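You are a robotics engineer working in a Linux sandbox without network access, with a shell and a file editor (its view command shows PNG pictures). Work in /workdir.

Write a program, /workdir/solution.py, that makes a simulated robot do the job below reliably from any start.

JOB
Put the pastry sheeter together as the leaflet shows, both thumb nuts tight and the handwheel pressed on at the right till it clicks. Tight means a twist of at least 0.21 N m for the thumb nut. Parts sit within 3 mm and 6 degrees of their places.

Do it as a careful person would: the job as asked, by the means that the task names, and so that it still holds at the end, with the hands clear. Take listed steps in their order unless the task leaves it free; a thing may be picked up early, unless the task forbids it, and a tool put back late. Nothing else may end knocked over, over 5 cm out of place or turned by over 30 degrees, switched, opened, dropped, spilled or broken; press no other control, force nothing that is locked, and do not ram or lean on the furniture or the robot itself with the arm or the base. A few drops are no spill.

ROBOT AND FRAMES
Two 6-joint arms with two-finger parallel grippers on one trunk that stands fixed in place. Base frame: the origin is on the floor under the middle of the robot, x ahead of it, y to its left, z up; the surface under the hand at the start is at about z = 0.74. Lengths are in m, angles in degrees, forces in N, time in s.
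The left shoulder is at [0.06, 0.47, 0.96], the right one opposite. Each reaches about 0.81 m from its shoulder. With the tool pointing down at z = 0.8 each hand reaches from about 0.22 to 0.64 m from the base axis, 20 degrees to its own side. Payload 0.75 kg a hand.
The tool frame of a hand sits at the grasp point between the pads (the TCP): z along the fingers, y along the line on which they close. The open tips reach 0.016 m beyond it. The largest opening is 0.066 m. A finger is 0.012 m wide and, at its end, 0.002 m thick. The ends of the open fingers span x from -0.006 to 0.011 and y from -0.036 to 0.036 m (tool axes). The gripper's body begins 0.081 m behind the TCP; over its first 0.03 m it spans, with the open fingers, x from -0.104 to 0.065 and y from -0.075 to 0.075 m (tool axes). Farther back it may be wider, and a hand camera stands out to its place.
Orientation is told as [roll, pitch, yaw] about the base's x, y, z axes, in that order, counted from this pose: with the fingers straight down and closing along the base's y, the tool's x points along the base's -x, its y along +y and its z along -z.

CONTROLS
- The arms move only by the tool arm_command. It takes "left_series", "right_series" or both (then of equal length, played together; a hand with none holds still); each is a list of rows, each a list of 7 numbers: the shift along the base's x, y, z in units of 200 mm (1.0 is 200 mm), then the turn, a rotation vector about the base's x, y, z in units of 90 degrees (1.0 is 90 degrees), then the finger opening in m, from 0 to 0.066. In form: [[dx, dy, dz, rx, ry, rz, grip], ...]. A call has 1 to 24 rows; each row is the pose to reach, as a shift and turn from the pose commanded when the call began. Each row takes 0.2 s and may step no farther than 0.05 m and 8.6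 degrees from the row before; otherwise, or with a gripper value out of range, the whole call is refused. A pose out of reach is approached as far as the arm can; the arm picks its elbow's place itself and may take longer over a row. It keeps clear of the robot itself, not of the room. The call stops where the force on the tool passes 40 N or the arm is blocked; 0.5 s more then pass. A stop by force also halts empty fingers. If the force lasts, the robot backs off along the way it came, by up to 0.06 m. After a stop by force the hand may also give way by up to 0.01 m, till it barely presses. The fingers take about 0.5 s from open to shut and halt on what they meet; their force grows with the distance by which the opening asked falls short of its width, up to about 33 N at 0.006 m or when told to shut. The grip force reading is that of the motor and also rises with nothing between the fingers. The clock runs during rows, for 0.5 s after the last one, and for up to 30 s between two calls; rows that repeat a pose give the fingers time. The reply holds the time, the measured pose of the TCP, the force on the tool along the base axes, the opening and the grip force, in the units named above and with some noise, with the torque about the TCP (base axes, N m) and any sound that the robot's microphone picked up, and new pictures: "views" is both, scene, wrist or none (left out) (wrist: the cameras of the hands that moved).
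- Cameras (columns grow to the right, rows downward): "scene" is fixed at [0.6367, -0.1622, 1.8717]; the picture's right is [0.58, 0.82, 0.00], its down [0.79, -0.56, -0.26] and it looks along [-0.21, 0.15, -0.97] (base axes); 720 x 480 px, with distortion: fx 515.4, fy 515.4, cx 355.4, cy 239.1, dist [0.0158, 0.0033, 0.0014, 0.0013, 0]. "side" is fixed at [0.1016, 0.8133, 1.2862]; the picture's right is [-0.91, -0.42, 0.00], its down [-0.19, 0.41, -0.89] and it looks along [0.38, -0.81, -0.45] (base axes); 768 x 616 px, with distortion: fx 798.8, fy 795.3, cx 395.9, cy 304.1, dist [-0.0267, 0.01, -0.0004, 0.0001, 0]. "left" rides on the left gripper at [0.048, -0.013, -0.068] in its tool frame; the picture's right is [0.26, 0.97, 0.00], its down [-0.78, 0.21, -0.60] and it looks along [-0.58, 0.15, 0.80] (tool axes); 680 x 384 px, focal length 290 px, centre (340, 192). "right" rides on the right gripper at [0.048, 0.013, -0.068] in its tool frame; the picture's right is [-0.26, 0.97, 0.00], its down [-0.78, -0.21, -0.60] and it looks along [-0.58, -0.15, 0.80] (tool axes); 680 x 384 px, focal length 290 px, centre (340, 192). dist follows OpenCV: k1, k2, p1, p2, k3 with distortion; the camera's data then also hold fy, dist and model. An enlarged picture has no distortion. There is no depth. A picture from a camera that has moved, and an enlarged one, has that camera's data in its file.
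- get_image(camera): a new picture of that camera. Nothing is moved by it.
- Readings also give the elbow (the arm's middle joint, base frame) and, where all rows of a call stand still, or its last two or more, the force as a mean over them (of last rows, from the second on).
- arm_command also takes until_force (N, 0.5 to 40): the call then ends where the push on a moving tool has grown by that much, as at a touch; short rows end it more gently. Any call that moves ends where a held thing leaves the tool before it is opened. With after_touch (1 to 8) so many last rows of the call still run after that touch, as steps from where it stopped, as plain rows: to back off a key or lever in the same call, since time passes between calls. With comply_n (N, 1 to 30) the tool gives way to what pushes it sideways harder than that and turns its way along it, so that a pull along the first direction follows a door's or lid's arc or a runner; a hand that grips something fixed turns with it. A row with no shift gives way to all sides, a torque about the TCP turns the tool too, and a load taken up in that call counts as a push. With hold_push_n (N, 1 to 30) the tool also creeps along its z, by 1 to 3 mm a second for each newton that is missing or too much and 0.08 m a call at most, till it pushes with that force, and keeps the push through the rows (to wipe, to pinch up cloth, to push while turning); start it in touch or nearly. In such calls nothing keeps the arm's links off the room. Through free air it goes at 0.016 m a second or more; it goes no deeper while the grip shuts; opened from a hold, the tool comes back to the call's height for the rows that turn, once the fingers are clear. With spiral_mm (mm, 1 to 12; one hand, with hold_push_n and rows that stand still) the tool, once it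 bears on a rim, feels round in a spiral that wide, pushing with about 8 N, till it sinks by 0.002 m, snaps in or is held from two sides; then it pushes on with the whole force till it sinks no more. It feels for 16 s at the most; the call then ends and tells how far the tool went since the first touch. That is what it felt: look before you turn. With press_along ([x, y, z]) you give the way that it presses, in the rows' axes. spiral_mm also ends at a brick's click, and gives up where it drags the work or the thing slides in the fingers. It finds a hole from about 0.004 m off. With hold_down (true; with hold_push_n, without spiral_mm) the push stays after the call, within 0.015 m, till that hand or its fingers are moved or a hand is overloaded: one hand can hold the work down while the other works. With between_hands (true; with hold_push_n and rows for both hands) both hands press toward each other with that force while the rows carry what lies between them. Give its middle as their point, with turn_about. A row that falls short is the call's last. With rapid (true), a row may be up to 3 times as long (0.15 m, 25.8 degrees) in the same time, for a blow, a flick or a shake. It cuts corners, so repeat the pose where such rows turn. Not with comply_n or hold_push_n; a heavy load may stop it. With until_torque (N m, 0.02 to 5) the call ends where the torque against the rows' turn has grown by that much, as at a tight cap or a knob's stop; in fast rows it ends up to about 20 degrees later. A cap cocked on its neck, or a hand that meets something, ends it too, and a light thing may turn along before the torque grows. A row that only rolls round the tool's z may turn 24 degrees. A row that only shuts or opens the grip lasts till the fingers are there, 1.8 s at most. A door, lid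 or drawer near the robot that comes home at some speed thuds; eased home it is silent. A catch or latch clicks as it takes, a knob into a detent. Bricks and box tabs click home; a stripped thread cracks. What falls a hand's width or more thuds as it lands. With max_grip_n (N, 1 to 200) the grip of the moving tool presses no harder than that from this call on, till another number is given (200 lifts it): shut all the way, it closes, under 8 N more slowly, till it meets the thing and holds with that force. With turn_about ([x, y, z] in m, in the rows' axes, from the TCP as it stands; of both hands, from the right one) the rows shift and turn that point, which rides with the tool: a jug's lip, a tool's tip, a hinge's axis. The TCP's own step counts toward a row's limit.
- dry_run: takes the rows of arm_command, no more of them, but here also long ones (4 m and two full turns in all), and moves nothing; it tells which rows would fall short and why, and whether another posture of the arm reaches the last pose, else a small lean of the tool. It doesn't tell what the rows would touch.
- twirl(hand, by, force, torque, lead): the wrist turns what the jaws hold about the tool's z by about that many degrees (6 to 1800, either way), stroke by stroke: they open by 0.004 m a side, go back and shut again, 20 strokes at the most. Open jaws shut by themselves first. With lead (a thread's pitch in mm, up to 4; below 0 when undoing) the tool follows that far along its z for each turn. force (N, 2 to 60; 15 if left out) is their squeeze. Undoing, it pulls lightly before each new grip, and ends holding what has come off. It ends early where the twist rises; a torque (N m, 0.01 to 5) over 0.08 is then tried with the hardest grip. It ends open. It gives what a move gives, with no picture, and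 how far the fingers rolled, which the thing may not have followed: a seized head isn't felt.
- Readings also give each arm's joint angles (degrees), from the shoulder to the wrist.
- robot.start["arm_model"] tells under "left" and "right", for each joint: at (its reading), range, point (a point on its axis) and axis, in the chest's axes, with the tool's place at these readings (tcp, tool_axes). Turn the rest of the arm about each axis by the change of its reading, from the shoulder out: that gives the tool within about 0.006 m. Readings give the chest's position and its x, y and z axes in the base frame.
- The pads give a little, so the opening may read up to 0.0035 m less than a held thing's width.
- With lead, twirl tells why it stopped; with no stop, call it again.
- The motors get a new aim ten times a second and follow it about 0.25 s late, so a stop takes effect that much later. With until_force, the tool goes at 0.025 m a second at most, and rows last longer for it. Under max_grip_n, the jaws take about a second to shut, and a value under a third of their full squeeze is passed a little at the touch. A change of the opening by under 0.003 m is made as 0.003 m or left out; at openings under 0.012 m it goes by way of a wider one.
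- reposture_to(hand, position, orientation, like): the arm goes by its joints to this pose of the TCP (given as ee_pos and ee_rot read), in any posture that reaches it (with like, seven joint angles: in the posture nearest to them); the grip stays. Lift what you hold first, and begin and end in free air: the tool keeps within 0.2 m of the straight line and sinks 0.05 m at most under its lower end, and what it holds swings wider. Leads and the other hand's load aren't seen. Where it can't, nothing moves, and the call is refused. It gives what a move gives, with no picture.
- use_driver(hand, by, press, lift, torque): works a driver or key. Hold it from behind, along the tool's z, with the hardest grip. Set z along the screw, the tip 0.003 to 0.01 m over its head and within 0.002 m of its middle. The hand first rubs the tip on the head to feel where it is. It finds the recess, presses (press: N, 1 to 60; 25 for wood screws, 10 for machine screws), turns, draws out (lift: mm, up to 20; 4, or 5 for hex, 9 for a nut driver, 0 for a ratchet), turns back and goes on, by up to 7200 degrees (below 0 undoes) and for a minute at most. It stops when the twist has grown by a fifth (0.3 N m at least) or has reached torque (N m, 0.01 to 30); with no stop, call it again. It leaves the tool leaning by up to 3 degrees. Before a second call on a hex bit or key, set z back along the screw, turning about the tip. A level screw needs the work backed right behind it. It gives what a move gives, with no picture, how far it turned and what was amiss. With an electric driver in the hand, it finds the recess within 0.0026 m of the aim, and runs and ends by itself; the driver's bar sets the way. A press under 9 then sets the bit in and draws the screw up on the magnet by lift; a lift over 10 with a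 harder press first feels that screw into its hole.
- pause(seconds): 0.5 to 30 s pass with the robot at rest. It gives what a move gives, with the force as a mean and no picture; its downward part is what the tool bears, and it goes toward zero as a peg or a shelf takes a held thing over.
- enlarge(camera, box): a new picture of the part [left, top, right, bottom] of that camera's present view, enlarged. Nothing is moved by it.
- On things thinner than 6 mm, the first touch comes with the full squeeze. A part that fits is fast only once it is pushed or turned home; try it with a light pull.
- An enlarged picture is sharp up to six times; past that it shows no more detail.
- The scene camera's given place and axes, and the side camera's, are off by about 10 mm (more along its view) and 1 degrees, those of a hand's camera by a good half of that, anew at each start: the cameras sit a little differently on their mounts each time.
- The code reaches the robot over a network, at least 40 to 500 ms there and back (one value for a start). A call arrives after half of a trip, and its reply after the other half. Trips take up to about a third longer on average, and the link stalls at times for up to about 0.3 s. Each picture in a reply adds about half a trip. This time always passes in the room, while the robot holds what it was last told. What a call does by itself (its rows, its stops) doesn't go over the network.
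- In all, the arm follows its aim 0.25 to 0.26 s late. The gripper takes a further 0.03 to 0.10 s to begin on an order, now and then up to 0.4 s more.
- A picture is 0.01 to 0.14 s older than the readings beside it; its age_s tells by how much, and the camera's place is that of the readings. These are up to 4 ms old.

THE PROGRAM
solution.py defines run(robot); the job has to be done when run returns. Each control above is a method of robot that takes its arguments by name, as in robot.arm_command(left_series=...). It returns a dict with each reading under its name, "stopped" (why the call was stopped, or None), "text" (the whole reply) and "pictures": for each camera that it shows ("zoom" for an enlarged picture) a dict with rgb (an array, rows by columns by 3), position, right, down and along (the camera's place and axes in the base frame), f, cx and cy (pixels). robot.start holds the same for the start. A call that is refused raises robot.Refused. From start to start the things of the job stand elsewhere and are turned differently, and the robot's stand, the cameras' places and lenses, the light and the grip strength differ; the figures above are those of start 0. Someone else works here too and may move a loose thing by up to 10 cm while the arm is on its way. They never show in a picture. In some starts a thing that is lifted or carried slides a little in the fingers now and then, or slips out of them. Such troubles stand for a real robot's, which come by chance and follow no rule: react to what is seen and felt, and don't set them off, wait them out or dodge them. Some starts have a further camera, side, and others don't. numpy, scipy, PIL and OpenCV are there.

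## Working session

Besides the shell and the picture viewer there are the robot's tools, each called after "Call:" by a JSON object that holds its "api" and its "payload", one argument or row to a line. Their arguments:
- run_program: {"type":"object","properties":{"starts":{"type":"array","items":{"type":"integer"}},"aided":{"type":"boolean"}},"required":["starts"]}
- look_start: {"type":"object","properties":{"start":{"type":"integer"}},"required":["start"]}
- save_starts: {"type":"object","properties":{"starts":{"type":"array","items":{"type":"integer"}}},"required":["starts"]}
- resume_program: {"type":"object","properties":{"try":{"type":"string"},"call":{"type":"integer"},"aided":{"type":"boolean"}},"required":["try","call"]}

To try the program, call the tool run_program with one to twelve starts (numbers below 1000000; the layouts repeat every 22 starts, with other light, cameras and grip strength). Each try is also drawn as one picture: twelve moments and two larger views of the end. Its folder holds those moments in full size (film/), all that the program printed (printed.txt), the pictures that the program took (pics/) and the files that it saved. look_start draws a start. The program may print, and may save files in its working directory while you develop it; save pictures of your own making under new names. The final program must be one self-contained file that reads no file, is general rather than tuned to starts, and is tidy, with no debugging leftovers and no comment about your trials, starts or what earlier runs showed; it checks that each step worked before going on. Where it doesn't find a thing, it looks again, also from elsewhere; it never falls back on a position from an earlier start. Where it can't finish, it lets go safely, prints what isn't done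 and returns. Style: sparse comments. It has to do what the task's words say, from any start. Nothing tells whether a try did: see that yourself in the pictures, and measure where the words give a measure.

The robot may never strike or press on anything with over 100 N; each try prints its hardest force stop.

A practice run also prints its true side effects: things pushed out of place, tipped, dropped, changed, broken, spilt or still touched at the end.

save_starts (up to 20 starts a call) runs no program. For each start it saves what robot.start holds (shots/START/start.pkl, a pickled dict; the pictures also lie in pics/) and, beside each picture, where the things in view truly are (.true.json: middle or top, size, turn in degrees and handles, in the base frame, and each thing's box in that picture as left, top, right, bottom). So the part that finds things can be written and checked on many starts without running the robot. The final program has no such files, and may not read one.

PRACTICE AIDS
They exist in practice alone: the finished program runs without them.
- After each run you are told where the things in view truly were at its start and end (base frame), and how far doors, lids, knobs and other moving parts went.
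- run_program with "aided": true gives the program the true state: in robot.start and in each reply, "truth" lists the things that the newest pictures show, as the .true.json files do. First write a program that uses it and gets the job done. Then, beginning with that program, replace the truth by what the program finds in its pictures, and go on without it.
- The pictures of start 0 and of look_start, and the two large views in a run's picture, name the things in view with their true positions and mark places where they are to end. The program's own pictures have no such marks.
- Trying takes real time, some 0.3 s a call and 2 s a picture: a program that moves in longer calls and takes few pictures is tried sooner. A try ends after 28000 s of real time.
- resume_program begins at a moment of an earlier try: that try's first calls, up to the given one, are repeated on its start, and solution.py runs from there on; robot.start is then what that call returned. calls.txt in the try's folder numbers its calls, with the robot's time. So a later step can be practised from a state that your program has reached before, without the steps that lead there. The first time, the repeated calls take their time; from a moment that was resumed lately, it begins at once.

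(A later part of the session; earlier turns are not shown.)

```bash
cd /workdir && cat src/60_arm.py
```

```text
# ---------------------------------------------------------------- one arm

class Trouble(Exception):
    """A step did not go as planned."""


class Arm:
    """Moves the tool to world poses, making up for the sag and dead band of each joint."""

    BAND = np.array([0.19, 0.5, 0.41, 0.15, 0.22, 0.2]) * DEG
    JITTER = np.array([0.1, 0.15, 0.22, 0.15, 0.19, 0.19]) * DEG
    DROOP = np.array([0, 0.185, 0.102, 0.75, 0.4, 0]) * DEG
    YIELD = np.array([0.37, 0.15, 0.2, 0.7, 0.6, 1.5]) * DEG
    STALL = 13.0
    PARKED = np.array([-30, -40, 130, 0, 65, 0]) * DEG

    def __init__(self, robot, side, base):
        start = robot.start
        self.robot, self.side, self.chain = robot, side, Chain(start, side)
        self.nominal = inv(read_pose(start, side)) @ camera_pose(start['pictures'][side])
        self.model = Calibration(self.chain, base, self.nominal)
        self.view, self.heard = View(start['pictures'][side]), []
        self._read(start)
        self.aim, self.grip = self.q.copy(), WIDE
        self.sag, self.band = np.zeros((2, 6))
        self.unsure = np.array([np.eye(2) * (0.5 * j) ** 2 for j in self.JITTER])
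        self.fix, self.load, self.width, self.adrift = np.eye(4), None, 0, True

    def _read(self, reply):
        q = np.array(reply[self.side + '_joint angles'])[JOINTS] * DEG
        finer = self.chain.solve(read_pose(reply, self.side), q)
        self.q = q if finer is None or np.abs(finer - q).max() > 2 * DEG else finer
        self.opening, self.reply = reply[self.side + '_opening'], reply
        self.heard += [line for line in reply.get('text', '').splitlines() if line.startswith('heard')]

    @property
    def clicked(self):
        return any(word in line for line in self.heard for word in ('snap', 'click'))

    @property
    def tool(self):
        return self.fix @ self.model.tool(self.q)

    @property
    def parked(self):
        return np.abs(self.q - self.PARKED).max() < 8 * DEG

    @property
    def shoulder(self):
        return apply(self.model.base, self.chain.points[1])

    def burden(self, qs, weight):
        """The torque on the shoulder in each posture, with that weight in the hand."""
        qs = np.atleast_2d(qs) + self.model.bias
        wrist, tool = np.moveaxis(self.chain.carry(qs, np.outer((-0.2, 0), Z)) - self.chain.points[1], 1, 0)[..., :2]
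        return (2.65 * np.sin(qs[:, 1] + 11 * DEG) + 9.6 * norm(wrist, axis=1)
                + (2.9 + weight) * (tool * unit(wrist)).sum(1))

    def postures(self, poses, weight=0.0):
        """Readings for many tool poses, and the cost of working in each; inf where it can't."""
        q, bend = self.chain.postures(inv(self.fix @ self.model.base) @ poses)
        q = q - self.model.bias
        reserve = self.STALL - self.burden(q, weight)
        strain = np.array([(55 - bend / DEG) / 20, (30 - q[:, 4] / DEG) / 12, (np.abs(q[:, 3]) / DEG - 70) / 30,
                           (20 - self.chain.slack(q) / DEG) / 10, (bend / DEG - 115) / 10, (26 - bend / DEG) / 5,
                           (2.4 - reserve) / 0.6])
        able = (bend > 10 * DEG) & (q[:, 4] > 10 * DEG) & (np.abs(q[:, 3]) < 125 * DEG) \
            & (self.chain.slack(q) > 4 * DEG) & (reserve > 0.2)
        near = able & (apply(inv(self.model.base), poses[:, :3, 3])[:, 0] < 0.34)
        if near.any():
            able[near] = ~self.barred(q[near])
        return q, np.where(able, (np.maximum(strain, 0) ** 2).sum(0), np.inf)

    def barred(self, qs):
        """Which postures the robot refuses for bringing the hand too close to its trunk."""
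        points = self.chain.carry(qs, OPEN_HAND)
        return ((points[..., 0] < 0.182) & (points[..., 2] < 0.834)).any(1)

    def forearm(self, T):
        """Points under the forearm when the tool is at T."""
        wrist, shoulder = apply(T, -0.2 * Z), self.shoulder
        beside = 0.03 * unit(np.cross(Z, shoulder - wrist))
        line = wrist + np.outer(np.arange(0, 0.3, 0.012), unit(shoulder - wrist)) - 0.035 * Z
        return np.vstack([line - beside, line, line + beside])

    def outline(self, T, opening):
        """Points all over the hand, its load and the forearm."""
        points = [apply(T, hand_points(opening)), self.forearm(T)]
        if self.load:
            points.append(apply(T @ self.load.T, self.load.kind.skin))
        return np.vstack(points)

    def send(self, aims, grips, **options):
        """Plays commanded joint angles and openings, a row each."""
        aims, grips = list(aims), list(grips)
        while aims:
            origin, steps = self.chain.forward(self.aim)[0], [np.zeros(6)]
            while len(steps) <= min(len(aims), 24) and norm(steps[-1][3:]) < 150 * DEG:
                k = len(steps) - 1
                step = offset(self.chain.forward(aims[k])[0], origin)
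                if norm((step - steps[k])[3:]) < 8.5 * DEG and norm((step - steps[k])[:3]) < 0.049:
                    steps.append(step)
                else:
                    aims.insert(k, (aims[k] + (aims[k - 1] if k else self.aim)) / 2)
                    grips.insert(k, grips[k])
            rows = [[*map(float, s[:3] / 0.2), *map(float, s[3:] / (90 * DEG)), float(np.clip(g, 0, WIDE))]
                    for s, g in zip(steps[1:], grips)]
            self._read(self.robot.arm_command(**{self.side + '_series': rows}, **options))
            self.aim, self.grip = aims[len(rows) - 1], grips[len(rows) - 1]
            aims, grips = aims[len(rows):], grips[len(rows):]
            torques(self) #DBG
            if self.reply['stopped']:
                self.aim = self.q.copy()
                raise Trouble(f'the {self.side} arm was stopped: {self.reply["stopped"]}')

    def synchronise(self):
        """Makes the robot's commanded pose known again; rows are steps from it."""
        aim = self.q - self.play(self.q)[0] + self.sag
        T = self.chain.forward(aim)[0]
        angles = Rotation.from_matrix(T[:3, :3] @ DOWN).as_euler('xyz', degrees=True)
        try:
            self._read(self.robot.reposture_to(hand=self.side, position=T[:3, 3].tolist(),
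                                               orientation=angles.tolist(), like=np.insert(aim / DEG, 2, 0).tolist()))
        except self.robot.Refused:
            return
        self.aim, self.sag, self.adrift = aim, np.zeros(6), False

    def play(self, q):
        """How far the joints hang from their commands in this posture, and their dead bands."""
        T, points, axes = self.chain.forward(q)

        def torque(place, weight, joints):
            return (axes * np.cross(place - points, -weight * Z)).sum(1) * (np.arange(6) < joints)

        own = (torque(0.35 * points[1] + 0.65 * points[2], 7.7, 2) + torque((points[2] + points[4]) / 2, 7.3, 3)
               + torque(apply(T, -0.135 * Z), 8.8, 5))
        load = torque(apply(T @ self.load.T, self.load.shape.centre), self.load.kind.weight, 6) if self.load else 0
        drag = 0.08 * DEG * np.abs(own + load) * (np.arange(6) == 1)
        return self.sag + self.DROOP * own + self.YIELD * load, self.band + self.BAND + drag

    def leads(self, path, pace):
        """The commands that pull the joints along a path of readings, and the way each last moved."""
        aims, ways = [self.aim], None
        for a, b in zip(path, path[1:]):
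            way = np.sign(b - a) * (np.abs(b - a) > 0.35 * self.JITTER)
            if ways is None or (way != ways).any():
                sag, band = self.play(a)
                aims += self._divide(aims[-1], a - sag + 0.8 * way * band, 0.04)
            sag, band = self.play(b)
            aims += self._divide(aims[-1], b - sag + way * band, pace)
            ways = way
        return aims[1:], ways

    def _divide(self, a, b, pace):
        poses = [self.chain.forward(q)[0] for q in np.linspace(a, b, 5)]
        steps = np.array([offset(B, A) for A, B in zip(poses, poses[1:])])
        rows = 4 * max(norm(steps[:, :3], axis=1).max() / pace, norm(steps[:, 3:], axis=1).max() / (7.8 * DEG))
        # Near its limit the shoulder lifts only slowly.
        reserve = self.STALL - self.burden(np.linspace(a, b, 5), self.load.kind.weight if self.load else 0).max()
        if reserve < 2.6:
            rows = max(rows, (a[1] - b[1]) / (0.45 * DEG * max(reserve, 0.7)))
        return list(np.linspace(a, b, int(rows) + 2)[1:])

    def follow(self, path, pace, grip=None, free=True):
        """Goes through the readings in path; a free move, with no contact, teaches the friction model."""
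        before, last = self.q, path[-2] if len(path) > 1 else self.q
        aims, ways = self.leads([self.q, *path], pace)
        aims += aims[-1:] * 2 * (pace > 0.015)
        self.send(aims, [self.grip if grip is None else grip] * len(aims))
        moves(self, before, path, aims, ways, free) #DBG
        if free:
            self._learn(ways * ((path[-1] - last) * ways > 2 * self.JITTER), np.abs(self.q - before).max())

    def stroke(self, path, opening):
        """Opens, goes back along a close-set path of readings, grips and follows it."""
        aims, grips = [], []
        for leg, grip in ((path[::-1], opening), (path, 0)):
            rows = [aims[-1] if aims else self.aim]
            for a, b in zip(leg, leg[1:]):
                sag, band = self.play(b)
                rows.append(b - sag + np.sign(b - a) * band)
            aims += rows + rows[-1:] * (grip > 0)
            grips += [grip] * (len(aims) - len(grips))
        self.send(aims, grips)

    def press(self, T, force):
        """Bears on something with the fingertips while the tool stays at T: each joint is led by its share."""
        q = self.trace([T])[-1]
        tool, points, axes = self.chain.forward(q + self.model.bias)
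        torque = (axes * np.cross(apply(tool, TIP) - points, force @ self.model.base[:3, :3])).sum(1)
        sag, band = self.play(q)
        aims = self._divide(self.aim, q - sag + np.tanh(3 * torque) * band + self.YIELD * torque, 0.01)
        self.send(aims + aims[-1:], [self.grip] * (len(aims) + 1))
        log('  press', force, 'torque', torque, 'lead', (self.aim - self.q + sag) / DEG) #DBG

    def wrench(self, point):
        """The force on the tool and its torque about a world point; both include the joints' friction."""
        R = self.model.base[:3, :3]
        force = R @ self.reply[self.side + '_contact_force']
        return force, R @ self.reply[self.side + '_moment'] + np.cross(self.tool[:3, 3] - point, force)

    def _learn(self, ways, travel):
        self.unsure += (min(travel / (60 * DEG), 1) * 0.25 + 0.05) ** 2 * self.JITTER[:, None, None] ** 2 * np.eye(2)
        sag, band = self.play(self.q)
        surprises = self.q - self.aim - sag + ways * band
        if (np.abs(surprises) > 5 * self.JITTER + band * (ways == 0)).any():
            log('  adrift', surprises / DEG) #DBG
            self.adrift = True
        if np.abs(surprises).max() > 4 * DEG:
            self.synchronise()
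            raise Trouble(f'the {self.side} arm fell short')
        surprises = np.clip(surprises, -3 * self.JITTER, 3 * self.JITTER)
        for i in np.flatnonzero(ways):
            h = np.array([1, -ways[i]])
            gain = self.unsure[i] @ h / (h @ self.unsure[i] @ h + self.JITTER[i] ** 2)
            self.sag[i] += gain[0] * surprises[i]
            self.band[i] = np.clip(self.band[i] + gain[1] * surprises[i], -0.5 * self.BAND[i], self.BAND[i])
            self.unsure[i] -= np.outer(gain, h @ self.unsure[i])

    def readings(self, T, near):
        q = self.model.joints(inv(self.fix) @ T, near)
        if q is None or self.chain.slack(q) < 2 * DEG or np.abs(q - near).max() > 40 * DEG:
            raise Trouble(f'the {self.side} arm cannot go straight there')
        return q

    def trace(self, poses):
        """Readings along straight lines from the tool through the poses."""
        path, last = [self.q], self.tool
        for T in poses:
            step = offset(T, last)
            count = int(max(norm(step[:3]) / 0.02, norm(step[3:]) / (7 * DEG))) + 1
            for share in np.arange(1, count + 1) / count:
                path.append(self.readings(moved(last, step * share), path[-1]))
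            last = T
        return path[1:]

    def line(self, *poses, pace=0.011, grip=None, free=True):
        self.follow(self.trace(poses), pace, grip, free)

    def reach(self, T, tolerance, tries=3, grip=None):
        """Goes straight to T through free air and corrects until it is within tolerance."""
        for _ in range(tries):
            error = offset(T, self.tool)
            if norm(error[:3]) + 0.03 * norm(error[3:]) < tolerance and grip in (None, self.grip):
                break
            self.line(T, grip=grip)
        return norm(offset(T, self.tool)[:3])

    def travel(self, goal, terrain, grip=None):
        """Swings to the readings goal, rising at the shoulder as far as the obstacles ask."""
        self.fix = np.eye(4)
        opening = max(self.opening, grip or 0)
        up = -np.eye(6)[1] * DEG
        count = int(np.abs(goal - self.q).max() / (2.5 * DEG)) + 3
        shares, lifts = np.linspace(0, 1, count), np.zeros(count)
        for k, share in enumerate(shares):
            q = self.q + share * (goal - self.q)
            spare = min(0.012, 0.02 * np.abs(goal - self.q).max() * min(share, 1 - share) / (6 * DEG) - 0.008)
            while (terrain.headroom(self.outline(self.model.tool(q), opening))[-1] < spare
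                   or share > 0 and self.barred(q[None])[0]):
                q, lifts[k] = q + 1.5 * up, lifts[k] + 1.5
                if lifts[k] > 60:
                    raise Trouble(f'no free way for the {self.side} arm')
        lifts = np.maximum(lifts, np.maximum(np.r_[lifts[1:], 0], np.r_[0, lifts[:-1]]))
        ramps = np.array([(a, b) for a in range(0, 64, 1) for b in range(0, 64, 1)])
        fits = (ramps[:, :1] + np.outer(ramps[:, 1] - ramps[:, 0], shares) >= lifts).all(1)
        first, last = min(ramps[fits], key=lambda r: r @ r)
        path = [self.q + first * up] * (2 if first else 0) + [goal + last * up] * (2 if last else 0)
        self.follow(path + [goal], 0.04, grip)
        if self.adrift:
            self.synchronise()

    def go(self, T, terrain, grip=None):
        self.fix = np.eye(4)
        q, cost = self.postures(T[None])
        if np.isinf(cost[0]):
            raise Trouble(f'out of reach for the {self.side} arm')
        self.travel(self.model.joints(T, q[0]) if cost[0] < 1 else q[0], terrain, grip)

    def above(self, T, terrain, margin=-1):
        """The tool's pose T, raised until the hand and its load are clear by that margin."""
        return moved(T, Z * max(0.002 - terrain.headroom(self.outline(T, self.opening))[margin], 0))

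    def hover(self, T, terrain):
        """Goes as far above T as clears the obstacles, or as far as the arm reaches."""
        self.fix = np.eye(4)
        poses = np.linspace(self.above(T, terrain), T, 8)
        self.go(poses[np.isfinite(self.postures(poses)[1]).argmax()], terrain)

    def spans(self, width):
        return max(width - 4.5 * MM, 0.8 * MM) < self.opening < width + 2.5 * MM

        self.send([self.aim] * 2, [opening] * 2)

    def take(self, load, width):
        """Notes what the fingers hold: a part with its pose in the tool's frame, or None."""
        self.load, self.width = load, width
        self.unsure[:, 0, 0] += (0.4 * self.JITTER) ** 2

    def load_box(self):
        """World points of the held part, as far as it is near the fingers."""
        points = apply(self.load.T, self.load.kind.skin)
        return apply(self.tool, points[norm(points - TIP, axis=1) < 0.06])

    def riders(self):
        back = inv(self.model.mount)
        bodies = [Body(finger_shape(self.opening), back, 'fingers', 1.5 * MM)]
        return bodies + ([Body(self.load.shape, back @ self.load.T, 'load', 1.5 * MM)] if self.load else [])

    def links(self):
        """The hand and the forearm, for what they hide from other cameras."""
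        elbow, wrist = apply(self.model.base, self.chain.forward(self.q + self.model.bias)[1][2::2])
        return [Body(finger_shape(self.opening), self.tool, 'fingers', 3 * MM), Body(PALM, self.tool, 'palm', 7 * MM),
                Body(FOREARM, pose(wrist, swing(Z, elbow - wrist)), 'forearm', 7 * MM)]

    def shoot(self, *targets):
        """A picture from the hand, and a closer one of each group of world points."""
        picture = self.robot.get_image(camera=self.side)['pictures'][self.side]
        q = self.chain.solve(camera_pose(picture) @ inv(self.nominal), self.q)
        self.q = self.q if q is None else q
        shot = Shot(self.tool @ self.model.mount, [View(picture)], self.riders())
        for points in targets:
            shot.views += close_up(self.robot, self.side, shot, points)
        return shot

    def sight(self, shot, landmarks, others, fresh=False):
        """Finds the camera among the landmarks and corrects the arm's model; returns the points seen."""
        shot.T = self.tool @ self.model.mount
        doubt = self.model.doubt(self.q)
        slopes = lever(shot.T, np.zeros(3))[:3]
        wrong = np.sqrt(np.linalg.eigvalsh(slopes @ doubt @ slopes.T)[-1])
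        prior = np.linalg.inv(doubt * 1.5 + np.diag(np.repeat([1.0 * MM, 0.3 * DEG], 3) ** 2))
        if wrong > 2 * MM or fresh:
            located = search(shot, [shot], landmarks, others, prior, np.clip(wrong / 6, 1.5 * MM, 4 * MM))
        else:
            located = fit(shot, [shot], landmarks, others, 2.5 * MM, prior)
        log(f'  sight {self.side} wrong {wrong/MM:.1f} score {located.score:.2f} n {located.count}', #DBG
            offset(shot.T, self.model.camera(self.q)) / UNITS) #DBG
        keep('sight', shot, landmarks, others) #DBG
        if located.score < 0.4 or located.count < 40:
            shot.T = self.tool @ self.model.mount
            return 0
        if not self.load:
            self.model.learn(self.q, located)
        self.fix = shot.T @ inv(self.model.camera(self.q))
        return located.count


def close_up(robot, camera, shot, points):
    """An enlarged view that shows the world points, unless it would show hardly more detail."""
    wide = shot.views[0]
    uv = np.clip(wide.project(apply(inv(shot.T), points)), 0, wide.size)
    share = max(((np.ptp(uv, axis=0) + 24) / wide.size).max(), 0.2)
    if share > 0.7:
        return []
    half = share * wide.size / 2
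    centre = np.clip((uv.min(0) + uv.max(0)) / 2, half, wide.size - half)
    box = [int(round(v)) for v in (*(centre - half), *(centre + half))]
    return [View(robot.enlarge(camera=camera, box=box)['pictures']['zoom'])]
```

```bash
cd /workdir && cat src/80_cell.py src/50_terrain.py
```

```text
# ---------------------------------------------------------------- the workplace

def around(place, extent):
    return place + np.array(list(itertools.product((-extent, extent), (-extent, extent), (-0.015, 0.02))))


class Workplace:
    """The two arms and what is known of the things on the bench."""

    def __init__(self, robot):
        self.robot, self.kinds, self.parts = robot, make_kinds(), []
        self.seats = make_seats(self.kinds)
        self.scene, self.trunk, self.arms = None, None, []
        self.wide = View(robot.start['pictures']['scene'])

    def set_up(self):
        for name in ('scene', 'side', 'left', 'right'):
            picture = self.robot.start['pictures'].get(name)
            world = picture and find_mat(Shot(camera_pose(picture), [View(picture)]))
            if world is not None:
                break
        else:
            raise Trouble('the mat is not in sight')
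        self.scene = inv(world) @ camera_pose(self.robot.start['pictures']['scene'])
        self.trunk = Body(TRUNK, inv(world), 'trunk')
        self.arms = [Arm(self.robot, side, inv(world)) for side in ('left', 'right')]
        for arm in self.arms:
            arm.synchronise()
        for arm in self.arms:
            self.calibrate(arm)
            self.trunk.T = arm.model.base
            self.park(arm)

    def fixtures(self):
        return [FRAME, HOLDERS] + [p for p in self.parts if p.seat]

    def bodies(self, *without):
        return [b for b in [FRAME, HOLDERS] + self.parts if b not in without]

    def terrain(self, *without):
        return Terrain(self.bodies(*without) + [MAT, LEAFLET, self.trunk])

    def park(self, arm):
        if not arm.parked:
            arm.travel(arm.PARKED, self.terrain())

    def take_turn(self, arm):
        for other in self.arms:
            if other is not arm:
                self.park(other)

    def viewpoints(self, arm, target, distances, floor, count=1500):
        """Readings at which the hand's camera looks at target past the fingers, well above the level floor."""
        rng = np.random.default_rng(len(arm.model.sightings))
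        sight = Rotation.from_euler('zyz', rng.uniform([-180, 0, -180], [180, 58, 180], (count, 3)), True).as_matrix()
        seen_at = np.column_stack([rng.uniform(-0.35, 0.35, count), rng.uniform(-0.38, -0.22, count), np.ones(count)])
        cameras = np.tile(np.eye(4), (count, 1, 1))
        cameras[:, :3, :3] = sight @ DOWN @ Rotation.from_rotvec(np.cross(unit(seen_at), Z)).as_matrix()
        cameras[:, :3, 3] = target + sight[:, :, 2] * rng.uniform(*distances, (count, 1))
        tools = cameras @ inv(arm.model.mount)
        arm.fix = np.eye(4)
        q, cost = arm.postures(tools)
        terrain, found = self.terrain(), []
        for i in np.argsort(cost)[:min(np.isfinite(cost).sum(), 120)]:
            points = arm.outline(tools[i], WIDE)[::4]
            if points[:, 2].min() > floor and terrain.headroom(points)[-1] > 0.025:
                found.append((q[i], cost[i], cameras[i]))
        return found

    def calibrate(self, arm):
        """Looks at the sheeter's frame from many postures, each time from the least known."""
        landmarks, middle = [FRAME, MAT], 0.07 * Z
        corners = np.array(list(itertools.product((-0.1, 0.1), (-0.11, 0.11), (0, 0.15))))
        for _ in range(14):
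            known = len(arm.model.sightings)
            if known >= 7:
                return
            views = self.viewpoints(arm, middle, (0.24, 0.42), 0.24 if known < 2 else 0.19)
            if not views:
                break
            if known < 2:
                views.sort(key=lambda v: v[1] + norm(v[0] - arm.q))
                q = next(v[0] for v in views if norm(v[0] - arm.q) > 0.3)
            else:
                q = max(views, key=lambda v: np.linalg.slogdet(arm.model.doubt(v[0]))[1] - 0.3 * v[1])[0]
            self.take_turn(arm)
            arm.travel(q, self.terrain())
            arm.sight(arm.shoot(*[corners] * (known > 1)), landmarks, [FRAME], fresh=known < 4)
        if len(arm.model.sightings) < 4:
            raise Trouble(f'the {arm.side} hand does not see the sheeter')

    def missing(self, kind):
        return sum(s.kind is kind for s in self.seats) - sum(p.kind is kind for p in self.parts)

    def overview(self):
        """A shot of the whole bench from the fixed camera, with the arms out of the way."""
        self.take_turn(None)
        shot = Shot(self.scene, [View(self.robot.get_image(camera='scene')['pictures']['scene'])])
        locate_scene(shot, self.bodies())
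        shot.views += close_up(self.robot, 'scene', shot, apply(FRAME.T, FRAME.shape.vertices))
        located = fit(shot, [shot], [FRAME, MAT], self.bodies(), 3 * MM, stiffness(0.02, 1 * DEG))
        log(f'overview {located.score:.2f}') #DBG
        keep('overview', shot, [FRAME, MAT], self.bodies()) #DBG
        self.scene = shot.T
        return shot

    def witness(self, arm):
        """The fixed camera's close view of what the arm holds."""
        shot = Shot(self.scene, [self.wide], [Body(b.shape, inv(self.scene) @ b.T, b.name, b.margin) for b in arm.links()])
        shot.views = close_up(self.robot, 'scene', shot, apply(arm.tool @ arm.load.T, arm.load.shape.vertices))
        return shot

    def closer(self, shot, camera, points):
        return Shot(shot.T, shot.views[:1] + close_up(self.robot, camera, shot, points), shot.riders)

    def examine(self, shot, camera, kinds, place, radius, without=None):
        """Takes a closer picture of a place and names the part there, or returns None."""
        closer = self.closer(shot, camera, around(place, max(kind.shape.radius for kind in kinds) + radius))
        found = [identify(closer, kind, place, radius, self.bodies(without)) for kind in kinds]
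        _, merit, part = max(found, key=lambda f: f[0])
        keep('examine', closer, [part] if part else [], self.bodies(without)) #DBG
        log(f' examine {camera}', (place / MM).round(), [(k.name, round(float(f[1]), 2)) for k, f in zip(kinds, found)], part and tell(part.T)) #DBG
        return part if merit > 0.5 else None

    def hunt(self, shot, camera, kinds):
        """Adds the missing parts of these kinds that the shot shows."""
        for kind in sorted(kinds, key=lambda k: (k.holder is None, -k.shape.radius)):
            if self.missing(kind) and kind.holder is not None:
                part = Part(kind, kind.holder.copy())
                if self.confirm(self.closer(shot, camera, apply(part.T, part.shape.vertices)), part, 3 * MM) > 0.4:
                    self.parts.append(part)
            tried = []
            while self.missing(kind) and len(tried) < 5:
                places = (p for p, _ in patches(shot, kind, self.bodies())
                          if all(norm(p - t) > kind.shape.radius * 0.6 for t in tried))
                place = next(places, None)
                if place is None:
                    break
                tried.append(place)
                alike = [k for k in self.kinds.values() if self.missing(k) and k.small and k.colour == kind.colour]
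                part = self.examine(shot, camera, alike if kind.small else [kind], place, 0.016 if kind.small else 0.05)
                if part:
                    self.parts.append(part)

    def confirm(self, shot, part, reach):
        """Fits a part that should be about where it was, and returns the merit of that."""
        others = self.bodies(part)
        located = fit(part, [shot], [part], others, reach, resting(part, reach, 4 * DEG), gap=4)
        merit = located.score * tint(shot, part, others)
        log(f' confirm {part.name} {located.score:.2f} {merit:.2f} n {located.count}', tell(part.T)) #DBG
        keep('confirm', shot, [part], others) #DBG
        return merit


# ---------------------------------------------------------------- free space

MARGINS = np.array([1, 2.5, 5, 10]) * MM
CORNER, CELLS = np.array([-330, -760]), np.array([760, 1520])


def relief(body):
    """The body's heights on a millimetre grid, grown by each margin, and the grid's first cell."""
    key = body.T.tobytes()
    if body.relief is None or body.relief[0] != key:
        def cells(points, border):
            xy = apply(body.T, points)[:, :2] / MM - CORNER
            return [np.clip(v, 0, CELLS).astype(int) for v in (xy.min(0) - border, xy.max(0) + border + 1)]

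        low, high = cells(body.shape.vertices, 12)
        height = np.full(np.maximum(high - low, 1), -1, np.float32)
        for planes, corners in zip(body.shape.planes, body.shape.corners):
            a, b = cells(corners, 1)
            n = planes[:, :3] @ body.T[:3, :3].T
            rise = np.where(np.abs(n[:, 2]) < 1e-5, 1e-5, n[:, 2])
            xy = (np.mgrid[a[0]:b[0], a[1]:b[1]].transpose(1, 2, 0) + CORNER) * MM
            z = -(xy @ n[:, :2].T + planes[:, 3] - n @ body.T[:3, 3]) / rise
            top, bottom = z[..., rise > 0].min(-1), z[..., rise < 0].max(-1)
            patch = height[a[0] - low[0]:b[0] - low[0], a[1] - low[1]:b[1] - low[1]]
            np.maximum(patch, np.where(top >= bottom, top, -1), out=patch)
        grown = []
        for margin in MARGINS:
            r = np.arange(-int(margin / MM), int(margin / MM) + 1)
            disc = (np.hypot(*np.meshgrid(r, r)) <= margin / MM).astype(np.uint8)
            grown.append(cv2.dilate(height, disc) + np.float32(margin))
        body.relief = key, low, np.array(grown)[:, :high[0] - low[0], :high[1] - low[1]]
    return body.relief[1:]


class Terrain:
    """What stands on the bench, as seen from straight above."""

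    def __init__(self, bodies):
        self.heights = np.empty((len(MARGINS), *CELLS), np.float32)
        self.heights[:] = (BENCH + MARGINS)[:, None, None]
        for body in bodies:
            (i, j), grown = relief(body)
            patch = self.heights[:, i:i + grown.shape[1], j:j + grown.shape[2]]
            np.maximum(patch, grown, out=patch)

    def headroom(self, points):
        """For each margin, how far the lowest of the points is above the obstacles."""
        i, j = np.clip(points[..., :2] / MM - CORNER + 0.5, 0, CELLS - 1).astype(int).reshape(-1, 2).T
        return (points[..., 2].ravel() - self.heights[:, i, j]).min(1)

    def clearance(self, points):
        """The number of margins by which the points are clear."""
        return int((self.headroom(points) >= 0).sum())
```

```bash
cd /workdir && cat src/40_parts.py
```

```text
# ---------------------------------------------------------------- the kit

SIDES = (-1, 1)
BENCH = -15 * MM
MAT_X, MAT_Y = (-207, 138), (-428, 428)


def at(x, y, z, R=None):
    return pose(np.array([x, y, z]) * MM, R)


def spins(axis, count):
    return [pose(R=turn(axis * 2 * np.pi * k / count)) for k in range(count)]


def frame_shape():
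    s = Shape().box((-85, 85), (-100, 100), (3, 15), 1.7)
    for i, j in itertools.product(SIDES, SIDES):
        s.lathe((62 * i, 78 * j, 0), Z, [(15, 7), (75.1, 7)])
        s.lathe((62 * i, 78 * j, 0), Z, [(75.1, 3.5), (84, 3.5), (87, 1.2)], rings=[0])
        s.prism(1, (78.1 * j, 91.9 * j), [(12.1 * i, 15), (29.9 * i, 15), (29.9 * i, 134.9),
                                          (13.8 * i, 134.9), (12.1 * i, 131.7)])
        s.box((23.8 * i, 27.1 * i), (30.2 * j, 59.8 * j), (15, 20.7))
    for j in SIDES:
        s.box((-12.1, 12.1), (78.1 * j, 91.9 * j), (15, 40))
        s.lathe((-21 * j, 85 * j, 0), Z, [(134.9, 3.85), (153.6, 3.85), (155.1, 2.9)], rings=[0, 2])
        s.box((-33.4, -29.9), (73.1 * j, 80.5 * j), (90, 130))
        s.box((-42.3, -38.4), (73.1 * j, 84.4 * j), (90, 124))
        s.box((-38.4, -29.9), (80.5 * j, 84.4 * j), (90, 126))
        s.box((-38.4, -33.4), (73.1 * j, 80.5 * j), (90, 94))
    return s.done()


def holder_shape():
    s = Shape()
    for i, j in itertools.product(SIDES, SIDES):
        for x in (10, 90):
            s.solid(list(itertools.product((x + 6.5 * i, x + 10.5 * i), (287 + 83 * j, 293 + 83 * j), (0, 26))))
        s.solid(list(itertools.product((-170 + 2 * i, -170 + 6 * i), (55 * j - 6, 55 * j + 6), (0, 13))))
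        s.solid(list(itertools.product((-168, -127), (-190 + 8 * j, -190 + 12 * j), (0, 15))))
        s.solid(list(itertools.product((-147.5 + 24 * i, -147.5 + 34 * i), (-198, -182), (0, 10))))
    for y in (-300, -375):
        s.solid(list(itertools.product((-163, -157), (y - 3, y + 3), (0, 9))))
    s.solid(list(itertools.product((-100, -49), (205, 375), (0, 7.5))))
    return s.done()


def block_shape(height, notch=None):
    s = Shape(0.35)
    solid = notch or height
    for ends, w in (((-10.35, -7.5), 16.95), ((-7.5, 7.5), 11.5), ((7.5, 10.35), 16.95)):
        s.prism(1, ends, [(x * i, z) for i in SIDES for x, z in ((w - 1.7, 0), (w, 2.3), (w, solid))])
        for i in SIDES if notch else ():
            s.prism(1, ends, [(6.5 * i, notch), (w * i, notch), (w * i, height),
                              (8.35 * i, height), (6.5 * i, height - 3.1)])
    return s.done()


def roller_shape(spline):
    s = Shape().lathe((0, 0, 0), Y, [(-73.4, 16.8), (-71.5, 19), (71.5, 19), (73.4, 16.8)])
    for j in SIDES:
        s.lathe((0, 0, 0), Y * j, [(73.4, 5.95), (99.9, 5.95)])
    if spline:
        s.lathe((0, 0, 0), -Y, [(99.9, 4.2), (112, 4.2), (116, 2.5)], rings=[2])
    return s.done()


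def table_shape():
    s = Shape().box((-27.9, 27.9), (-65.9, 65.9), (10, 12.5))
    for i in SIDES:
        s.box((-27.9, 27.9), (63.4 * i, 65.9 * i), (12.5, 23))
        s.box((24.6 * i, 27 * i), (-60.4, 60.4), (0, 10))
        s.box((-11.8, 11.8), (65.9 * i, 88.8 * i), (10, 12.5))
        s.ring((0, 78 * i, 12.5), Z, 4.3).ring((0, 78 * i, 10), Z, 4.6)
    return s.done()


def pan_shape():
    s = Shape()
    s.solid(list(itertools.product((-19.3, 19.3), (-71.9, 71.9), (0, 2))))
    for i, (out, half, along) in itertools.product(SIDES, ((X, 22.3, 71.9 * Y), (Y, 74.9, 19.3 * X))):
        foot = np.outer(SIDES, along) + i * half * out
        rim, wall = foot + 15.9 * Z, 3 * i * out
        s.solid(np.vstack([foot, rim, foot - wall, rim - wall]))
        s.edge(*foot, -Z, i * out, 2.6)
        s.edge(*rim, Z, i * out, 0.9)
        s.edge(*rim - wall, Z, -i * out, 1.3)
    return s.done()


def bridge_shape():
    s = Shape().box((-30, 30), (-96, 96), (0, 5.8)).box((-7, 7), (-34.8, 34.8), (5.8, 27.7), 2.8)
    return s.ring((-21, 85, 5.8), Z, 4.55).ring((21, -85, 5.8), Z, 4.55).done()


def nut_shape():
    s = Shape(0.35, 0.45).lathe((0, 0, 0), Z, [(0, 8), (6, 8)])
    s.lathe((0, 0, 0), Z, [(6, 14.15), (6.6, 14.8), (17.4, 14.8), (18, 14.15)], rings=[0, 3])
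    return s.ring((0, 0, 18), Z, 4.35).ring((0, 0, 0), Z, 4.8).done()


def wheel_shape():
    s = Shape().lathe((0, 0, 0), Y, [(-7, 35), (-4, 38), (4, 38), (7, 35)])
    s.lathe((0, 0, 0), Y, [(7, 11), (15, 11)], rings=[1])
    s.lathe((31, 0, 0), Y, [(-32, 3.7), (-28, 5.8), (-20, 5.8), (-7, 3.5)], rings=[0])
    s.ring((0, 7, 0), Y, 29).ring((0, -7, 0), Y, 29).ring((0, -7.1, 0), Y, 11)
    return s.ring((0, 15, 0), Y, 5.95).done()


FRAME = Body(frame_shape(), pose(), 'frame')
MAT = Body(Shape(2).box(MAT_X, MAT_Y, (-15, 0), 2).done(), pose(), 'mat')
HOLDERS = Body(holder_shape(), pose(), 'holders', 1.5 * MM)
LEAFLET = Body(Shape().prism(1, (-340, 260), [(168, -15), (340, -15), (340, 225), (262, 225)]).done(), pose(), 'leaflet')
TRUNK = Shape().box((-50, 166), (-650, 650), (600, 818)).done()


class Kind:
    """A kind of part. twins leave it looking the same; downs are the ways it can lie."""

    def __init__(self, name, colour, shape, twins, downs, holder=None, weight=0.4):
        self.name, self.colour, self.shape, self.twins = name, colour, shape, np.array(twins)
        self.holder, self.weight = holder, weight
        self.skin = skin(shape.corners, 2.5 * MM)
        self.small, self.long = shape.radius < 0.035, shape.radius > 0.07
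        self.ends = np.outer(SIDES, Y) * shape.high[:, 1].max() * self.long
        self.rests = []
        for down in downs:
            R = swing(unit(down), -Z)
            low = (shape.vertices @ R.T)[:, 2].min()
            self.rests.append(pose(-R @ shape.centre * [1, 1, 0] - low * Z, R))
        self.grasps = []

    def likeness(self, A, B):
        """The twin of pose A that is turned least from B, and that angle."""
        twins = A @ self.twins
        cosines = (np.einsum('nij,ij->n', twins[:, :3, :3], B[:3, :3]) - 1) / 2
        return twins[cosines.argmax()], np.arccos(min(cosines.max(), 1))

    def headings(self, rest, count):
        """The rest turned about the vertical in count steps, without those that look the same."""
        poses = []
        for spin in spins(Z, count):
            if not poses or self.likeness(spin @ rest, poses[0])[1] > np.pi / count:
                poses.append(spin @ rest)
            else:
                break
        return poses

    def pinch(self, closing, width, places, tilts, depth=0.0, cost=0.0, down=-Z):
        """Adds grasps whose fingertips reach depth past one of the places."""
        for point, tilt, flip in itertools.product(places, tilts, SIDES):
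            y, z = closing * flip, turn(closing * tilt * DEG) @ down
            x = np.cross(y, z)
            T = at(*(np.array(point) + (depth - 16) * z - 3 * x), np.column_stack([x, y, z]))
            points = hand_points((width + 5) * MM)
            if self.shape.distance(apply(T, np.vstack([points, points[::2] - 0.012 * Z]))).min() > 0.8 * MM:
                arm = np.array(point) * MM - self.shape.centre
                droop = self.weight * abs(np.cross(arm, closing)[2]) / 0.06
                self.grasps.append(Grasp(T, width * MM, cost + 15 * norm(arm) + droop ** 2))
        return self


class Part(Body):
    def __init__(self, kind, T):
        super().__init__(kind.shape, T, kind.name)
        self.kind, self.seat, self.failures, self.tries, self.score = kind, None, [], 0, 0


class Grasp:
    def __init__(self, T, width, cost):
        self.T, self.width, self.cost, self.doubts = T, width, cost, {}


def make_kinds():
    around, leaning, halves = range(-180, 180, 15), range(-60, 61, 15), spins(Z, 2)
    kinds = []
    for name, colour, height, notch, levels in (('lower bearing', 'warm', 26.7, 14.3, (9,)),
                                                ('gap block', 'green', 41, 28.5, (13, 22)),
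                                                ('top block', 'black', 26.8, None, (11, 17))):
        block = Kind(name, colour, block_shape(height, notch), halves, (-Z, Y, X, Z))
        block.pinch(Y, 20.7, [(x, 0, z) for x in (-5, 0, 5) for z in levels], around)
        kinds.append(block.pinch(X, 33.9, [(0, 9, height * share) for share in (0.45, 0.7)], around, 3.5, cost=0.5))
    steel = Kind('steel roller', 'steel', roller_shape(True), spins(Y, 24), [-Z], at(10, 290, 22.6), 4.8)
    wood = Kind('wooden roller', 'warm', roller_shape(False),
                [a @ b for a in spins(Y, 24) for b in halves], [-Z], at(90, 290, 22.6), 3.2)
    for roller, ahead in ((steel, 12), (wood, 20)):
        places = [(0, y, 0) for y in (-ahead, 0, ahead)]
        kinds.append(roller.pinch(X, 37, places, leaning, 8).pinch(X, 37.5, places, leaning, 4, cost=1))
    table = Kind('dough table', 'steel', table_shape(), halves, (-Z, Z, X), weight=1.4)
    table.pinch(X, 55.5, [(0, y, 8) for y in (0, -20, -40)], around, 2)
    for tilt in range(-60, 61, 10):
        table.pinch(Y, 2.5, [(x, -64.65, 14 + 5.2 * abs(np.sin(tilt * DEG))) for x in (-20, 0, 20)],
                    [tilt], cost=1)
    pan = Kind('flour pan', 'warm', pan_shape(), halves, (-Z, Z, X))
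    pan.pinch(X, 44.8, [(0, 0, 9), (0, -20, 9)], around, 2.5)
    pan.pinch(X, 44.8, [(0, -35, 12), (0, -50, 12)], leaning, 2.5, cost=0.5)
    pan.pinch(X, 2.6, [(21.1, y, 8) for y in (-20, 0, 20)] + [(21.1, y, 9.5) for y in (-42, 42)], leaning, cost=1)
    guard = Kind('finger guard', 'warm', Shape().box((-1.55, 1.55), (-79.6, 79.6), (-22.5, 22.5), 0.5).done(),
                 [a @ b for a in spins(Y, 2) for b in halves], [X], at(-170, 0, 22.5))
    guard.pinch(X, 3.1, [(0, y, z) for y in (0, -12, -24, -36, -46) for z in (4, 10)], leaning)
    # The hand's camera has to see one end of the guard.
    guard.grasps = [g for g in guard.grasps if apply(inv(g.T), guard.ends - 0.01 * Z)[:, 0].max() < 0.037]
    bridge = Kind('bridge plate', 'steel', bridge_shape(), halves, [-Z], at(-74.5, 290, 8.5), 3.2)
    bridge.pinch(X, 14, [(0, y, 13) for y in (0, -14)], leaning)
    nut = Kind('thumb nut', 'warm', nut_shape(), spins(Z, 24), (-Z, X, Z))
    nut.pinch(Y, 28.5, [(0, 0, 12)], range(-70, 71, 10), 3.5)
    nut.pinch(Y, 28.5, [(0, 0, 9)], range(-180, 180, 10), 3, cost=0.5)
    wheel = Kind('handwheel', 'warm', wheel_shape(), [pose()], [(0, 1, -0.33), (-0.38, -1, 0)],
                 at(-147.6, -190, 38.2), 1.6)
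    for tilt in around:
        wheel.pinch(Y, 14, [turn(Y * tilt * DEG) @ Z * 31], [tilt], 2)
    return {kind.name: kind for kind in kinds + [table, pan, guard, bridge, nut, wheel]}


class Seat:
    """A place in the sheeter.

    A part goes in along way, meets guides at the distances gates before the end and may slide
    the last drop. It halts short of the end if it then has to be screwed or pressed home.
    lean points to a guide that is taller than the one opposite."""

    def __init__(self, kind, label, T, gates, drop=0.0, short=0.0, way=-Z, turns=None, lean=0 * X, leeway=5):
        self.kind, self.label, self.T, self.done, self.failures = kind, label, T, False, []
        self.gates, self.drop, self.short = np.atleast_1d(gates) * MM, drop * MM, short * MM
        self.way, self.lean, self.leeway = way, lean * MM, leeway * DEG
        self.turns = kind.twins if turns is None else np.array(turns)
        self.axle = unit(turn_vector(self.turns[2, :3, :3])) if len(self.turns) >= 24 else 0 * X

    def nearest(self, T):
        """The seated pose that is turned least from T."""
        home = self.kind.likeness(self.T, T)[0]
        if self.axle.any():
            home[:3, :3] = swing(T[:3, :3] @ self.axle, home[:3, :3] @ self.axle) @ T[:3, :3]
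        return home

    def distance(self, T):
        """How far a part in pose T still has to go."""
        return (self.T[:3, 3] - T[:3, 3]) @ self.way

    def awkwardness(self, poses):
        """The cost of letting the part go in poses that lean away from the seat's."""
        axis = self.T[:3, :3].T @ self.way
        upright = self.kind.holder is None
        return upright * (np.arccos(np.minimum(poses[:, :3, :3] @ axis @ self.way, 1)) / self.leeway) ** 2


def make_seats(kinds):
    def pair(name, z, entry, drop):
        return [Seat(kinds[name], f'{side} {name}', at(0, 85 * j, z), entry, drop)
                for side, j in (('left', 1), ('right', -1))]

    def single(name, T, *rest, **more):
        return Seat(kinds[name], name, T, *rest, **more)

    def rocked(axis, pivot, angles):
        """Leaning poses from which a part falls into place."""
        return [a @ moved(pose(), np.r_[0, 0, 0, axis * angle * DEG], np.array(pivot) * MM) @ b
                for angle in angles for a in spins(Z, 2 if angle else 1) for b in spins(Z, 2)]

    return [single('flour pan', at(0, 0, 15), (120, 6), 2.5, turns=rocked(Y, (22.4, 0, 1.5), (0, 7, 14, 21, 28)), leeway=11),
            *pair('lower bearing', 40, 95, 18),
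            single('steel roller', at(0, 0, 60.3), 25, 6),
            *pair('gap block', 66.7, 68, 18),
            single('wooden roller', at(0, 0, 101.2), 25, 6),
            *pair('top block', 107.7, 27, 12),
            *(Seat(kinds['dough table'], f'{side} dough table', at(x, 0, 65.1), 12, 6,
                   turns=rocked(X, (0, -78, 11), (0, 6, 12))) for side, x in (('back', 62), ('front', -62))),
            single('finger guard', at(-35.9, 0, 116.5), 30, 12, lean=X),
            single('bridge plate', at(0, 0, 135), 20, 6),
            Seat(kinds['thumb nut'], 'left thumb nut', at(-21, 85, 140.8), 14.3, short=7.3),
            Seat(kinds['thumb nut'], 'right thumb nut', at(21, -85, 140.8), 14.3, short=7.3),
            single('handwheel', at(0, -114.5, 60.3), 16.5, 5, 1, Y, spins(Y, 24))]
```

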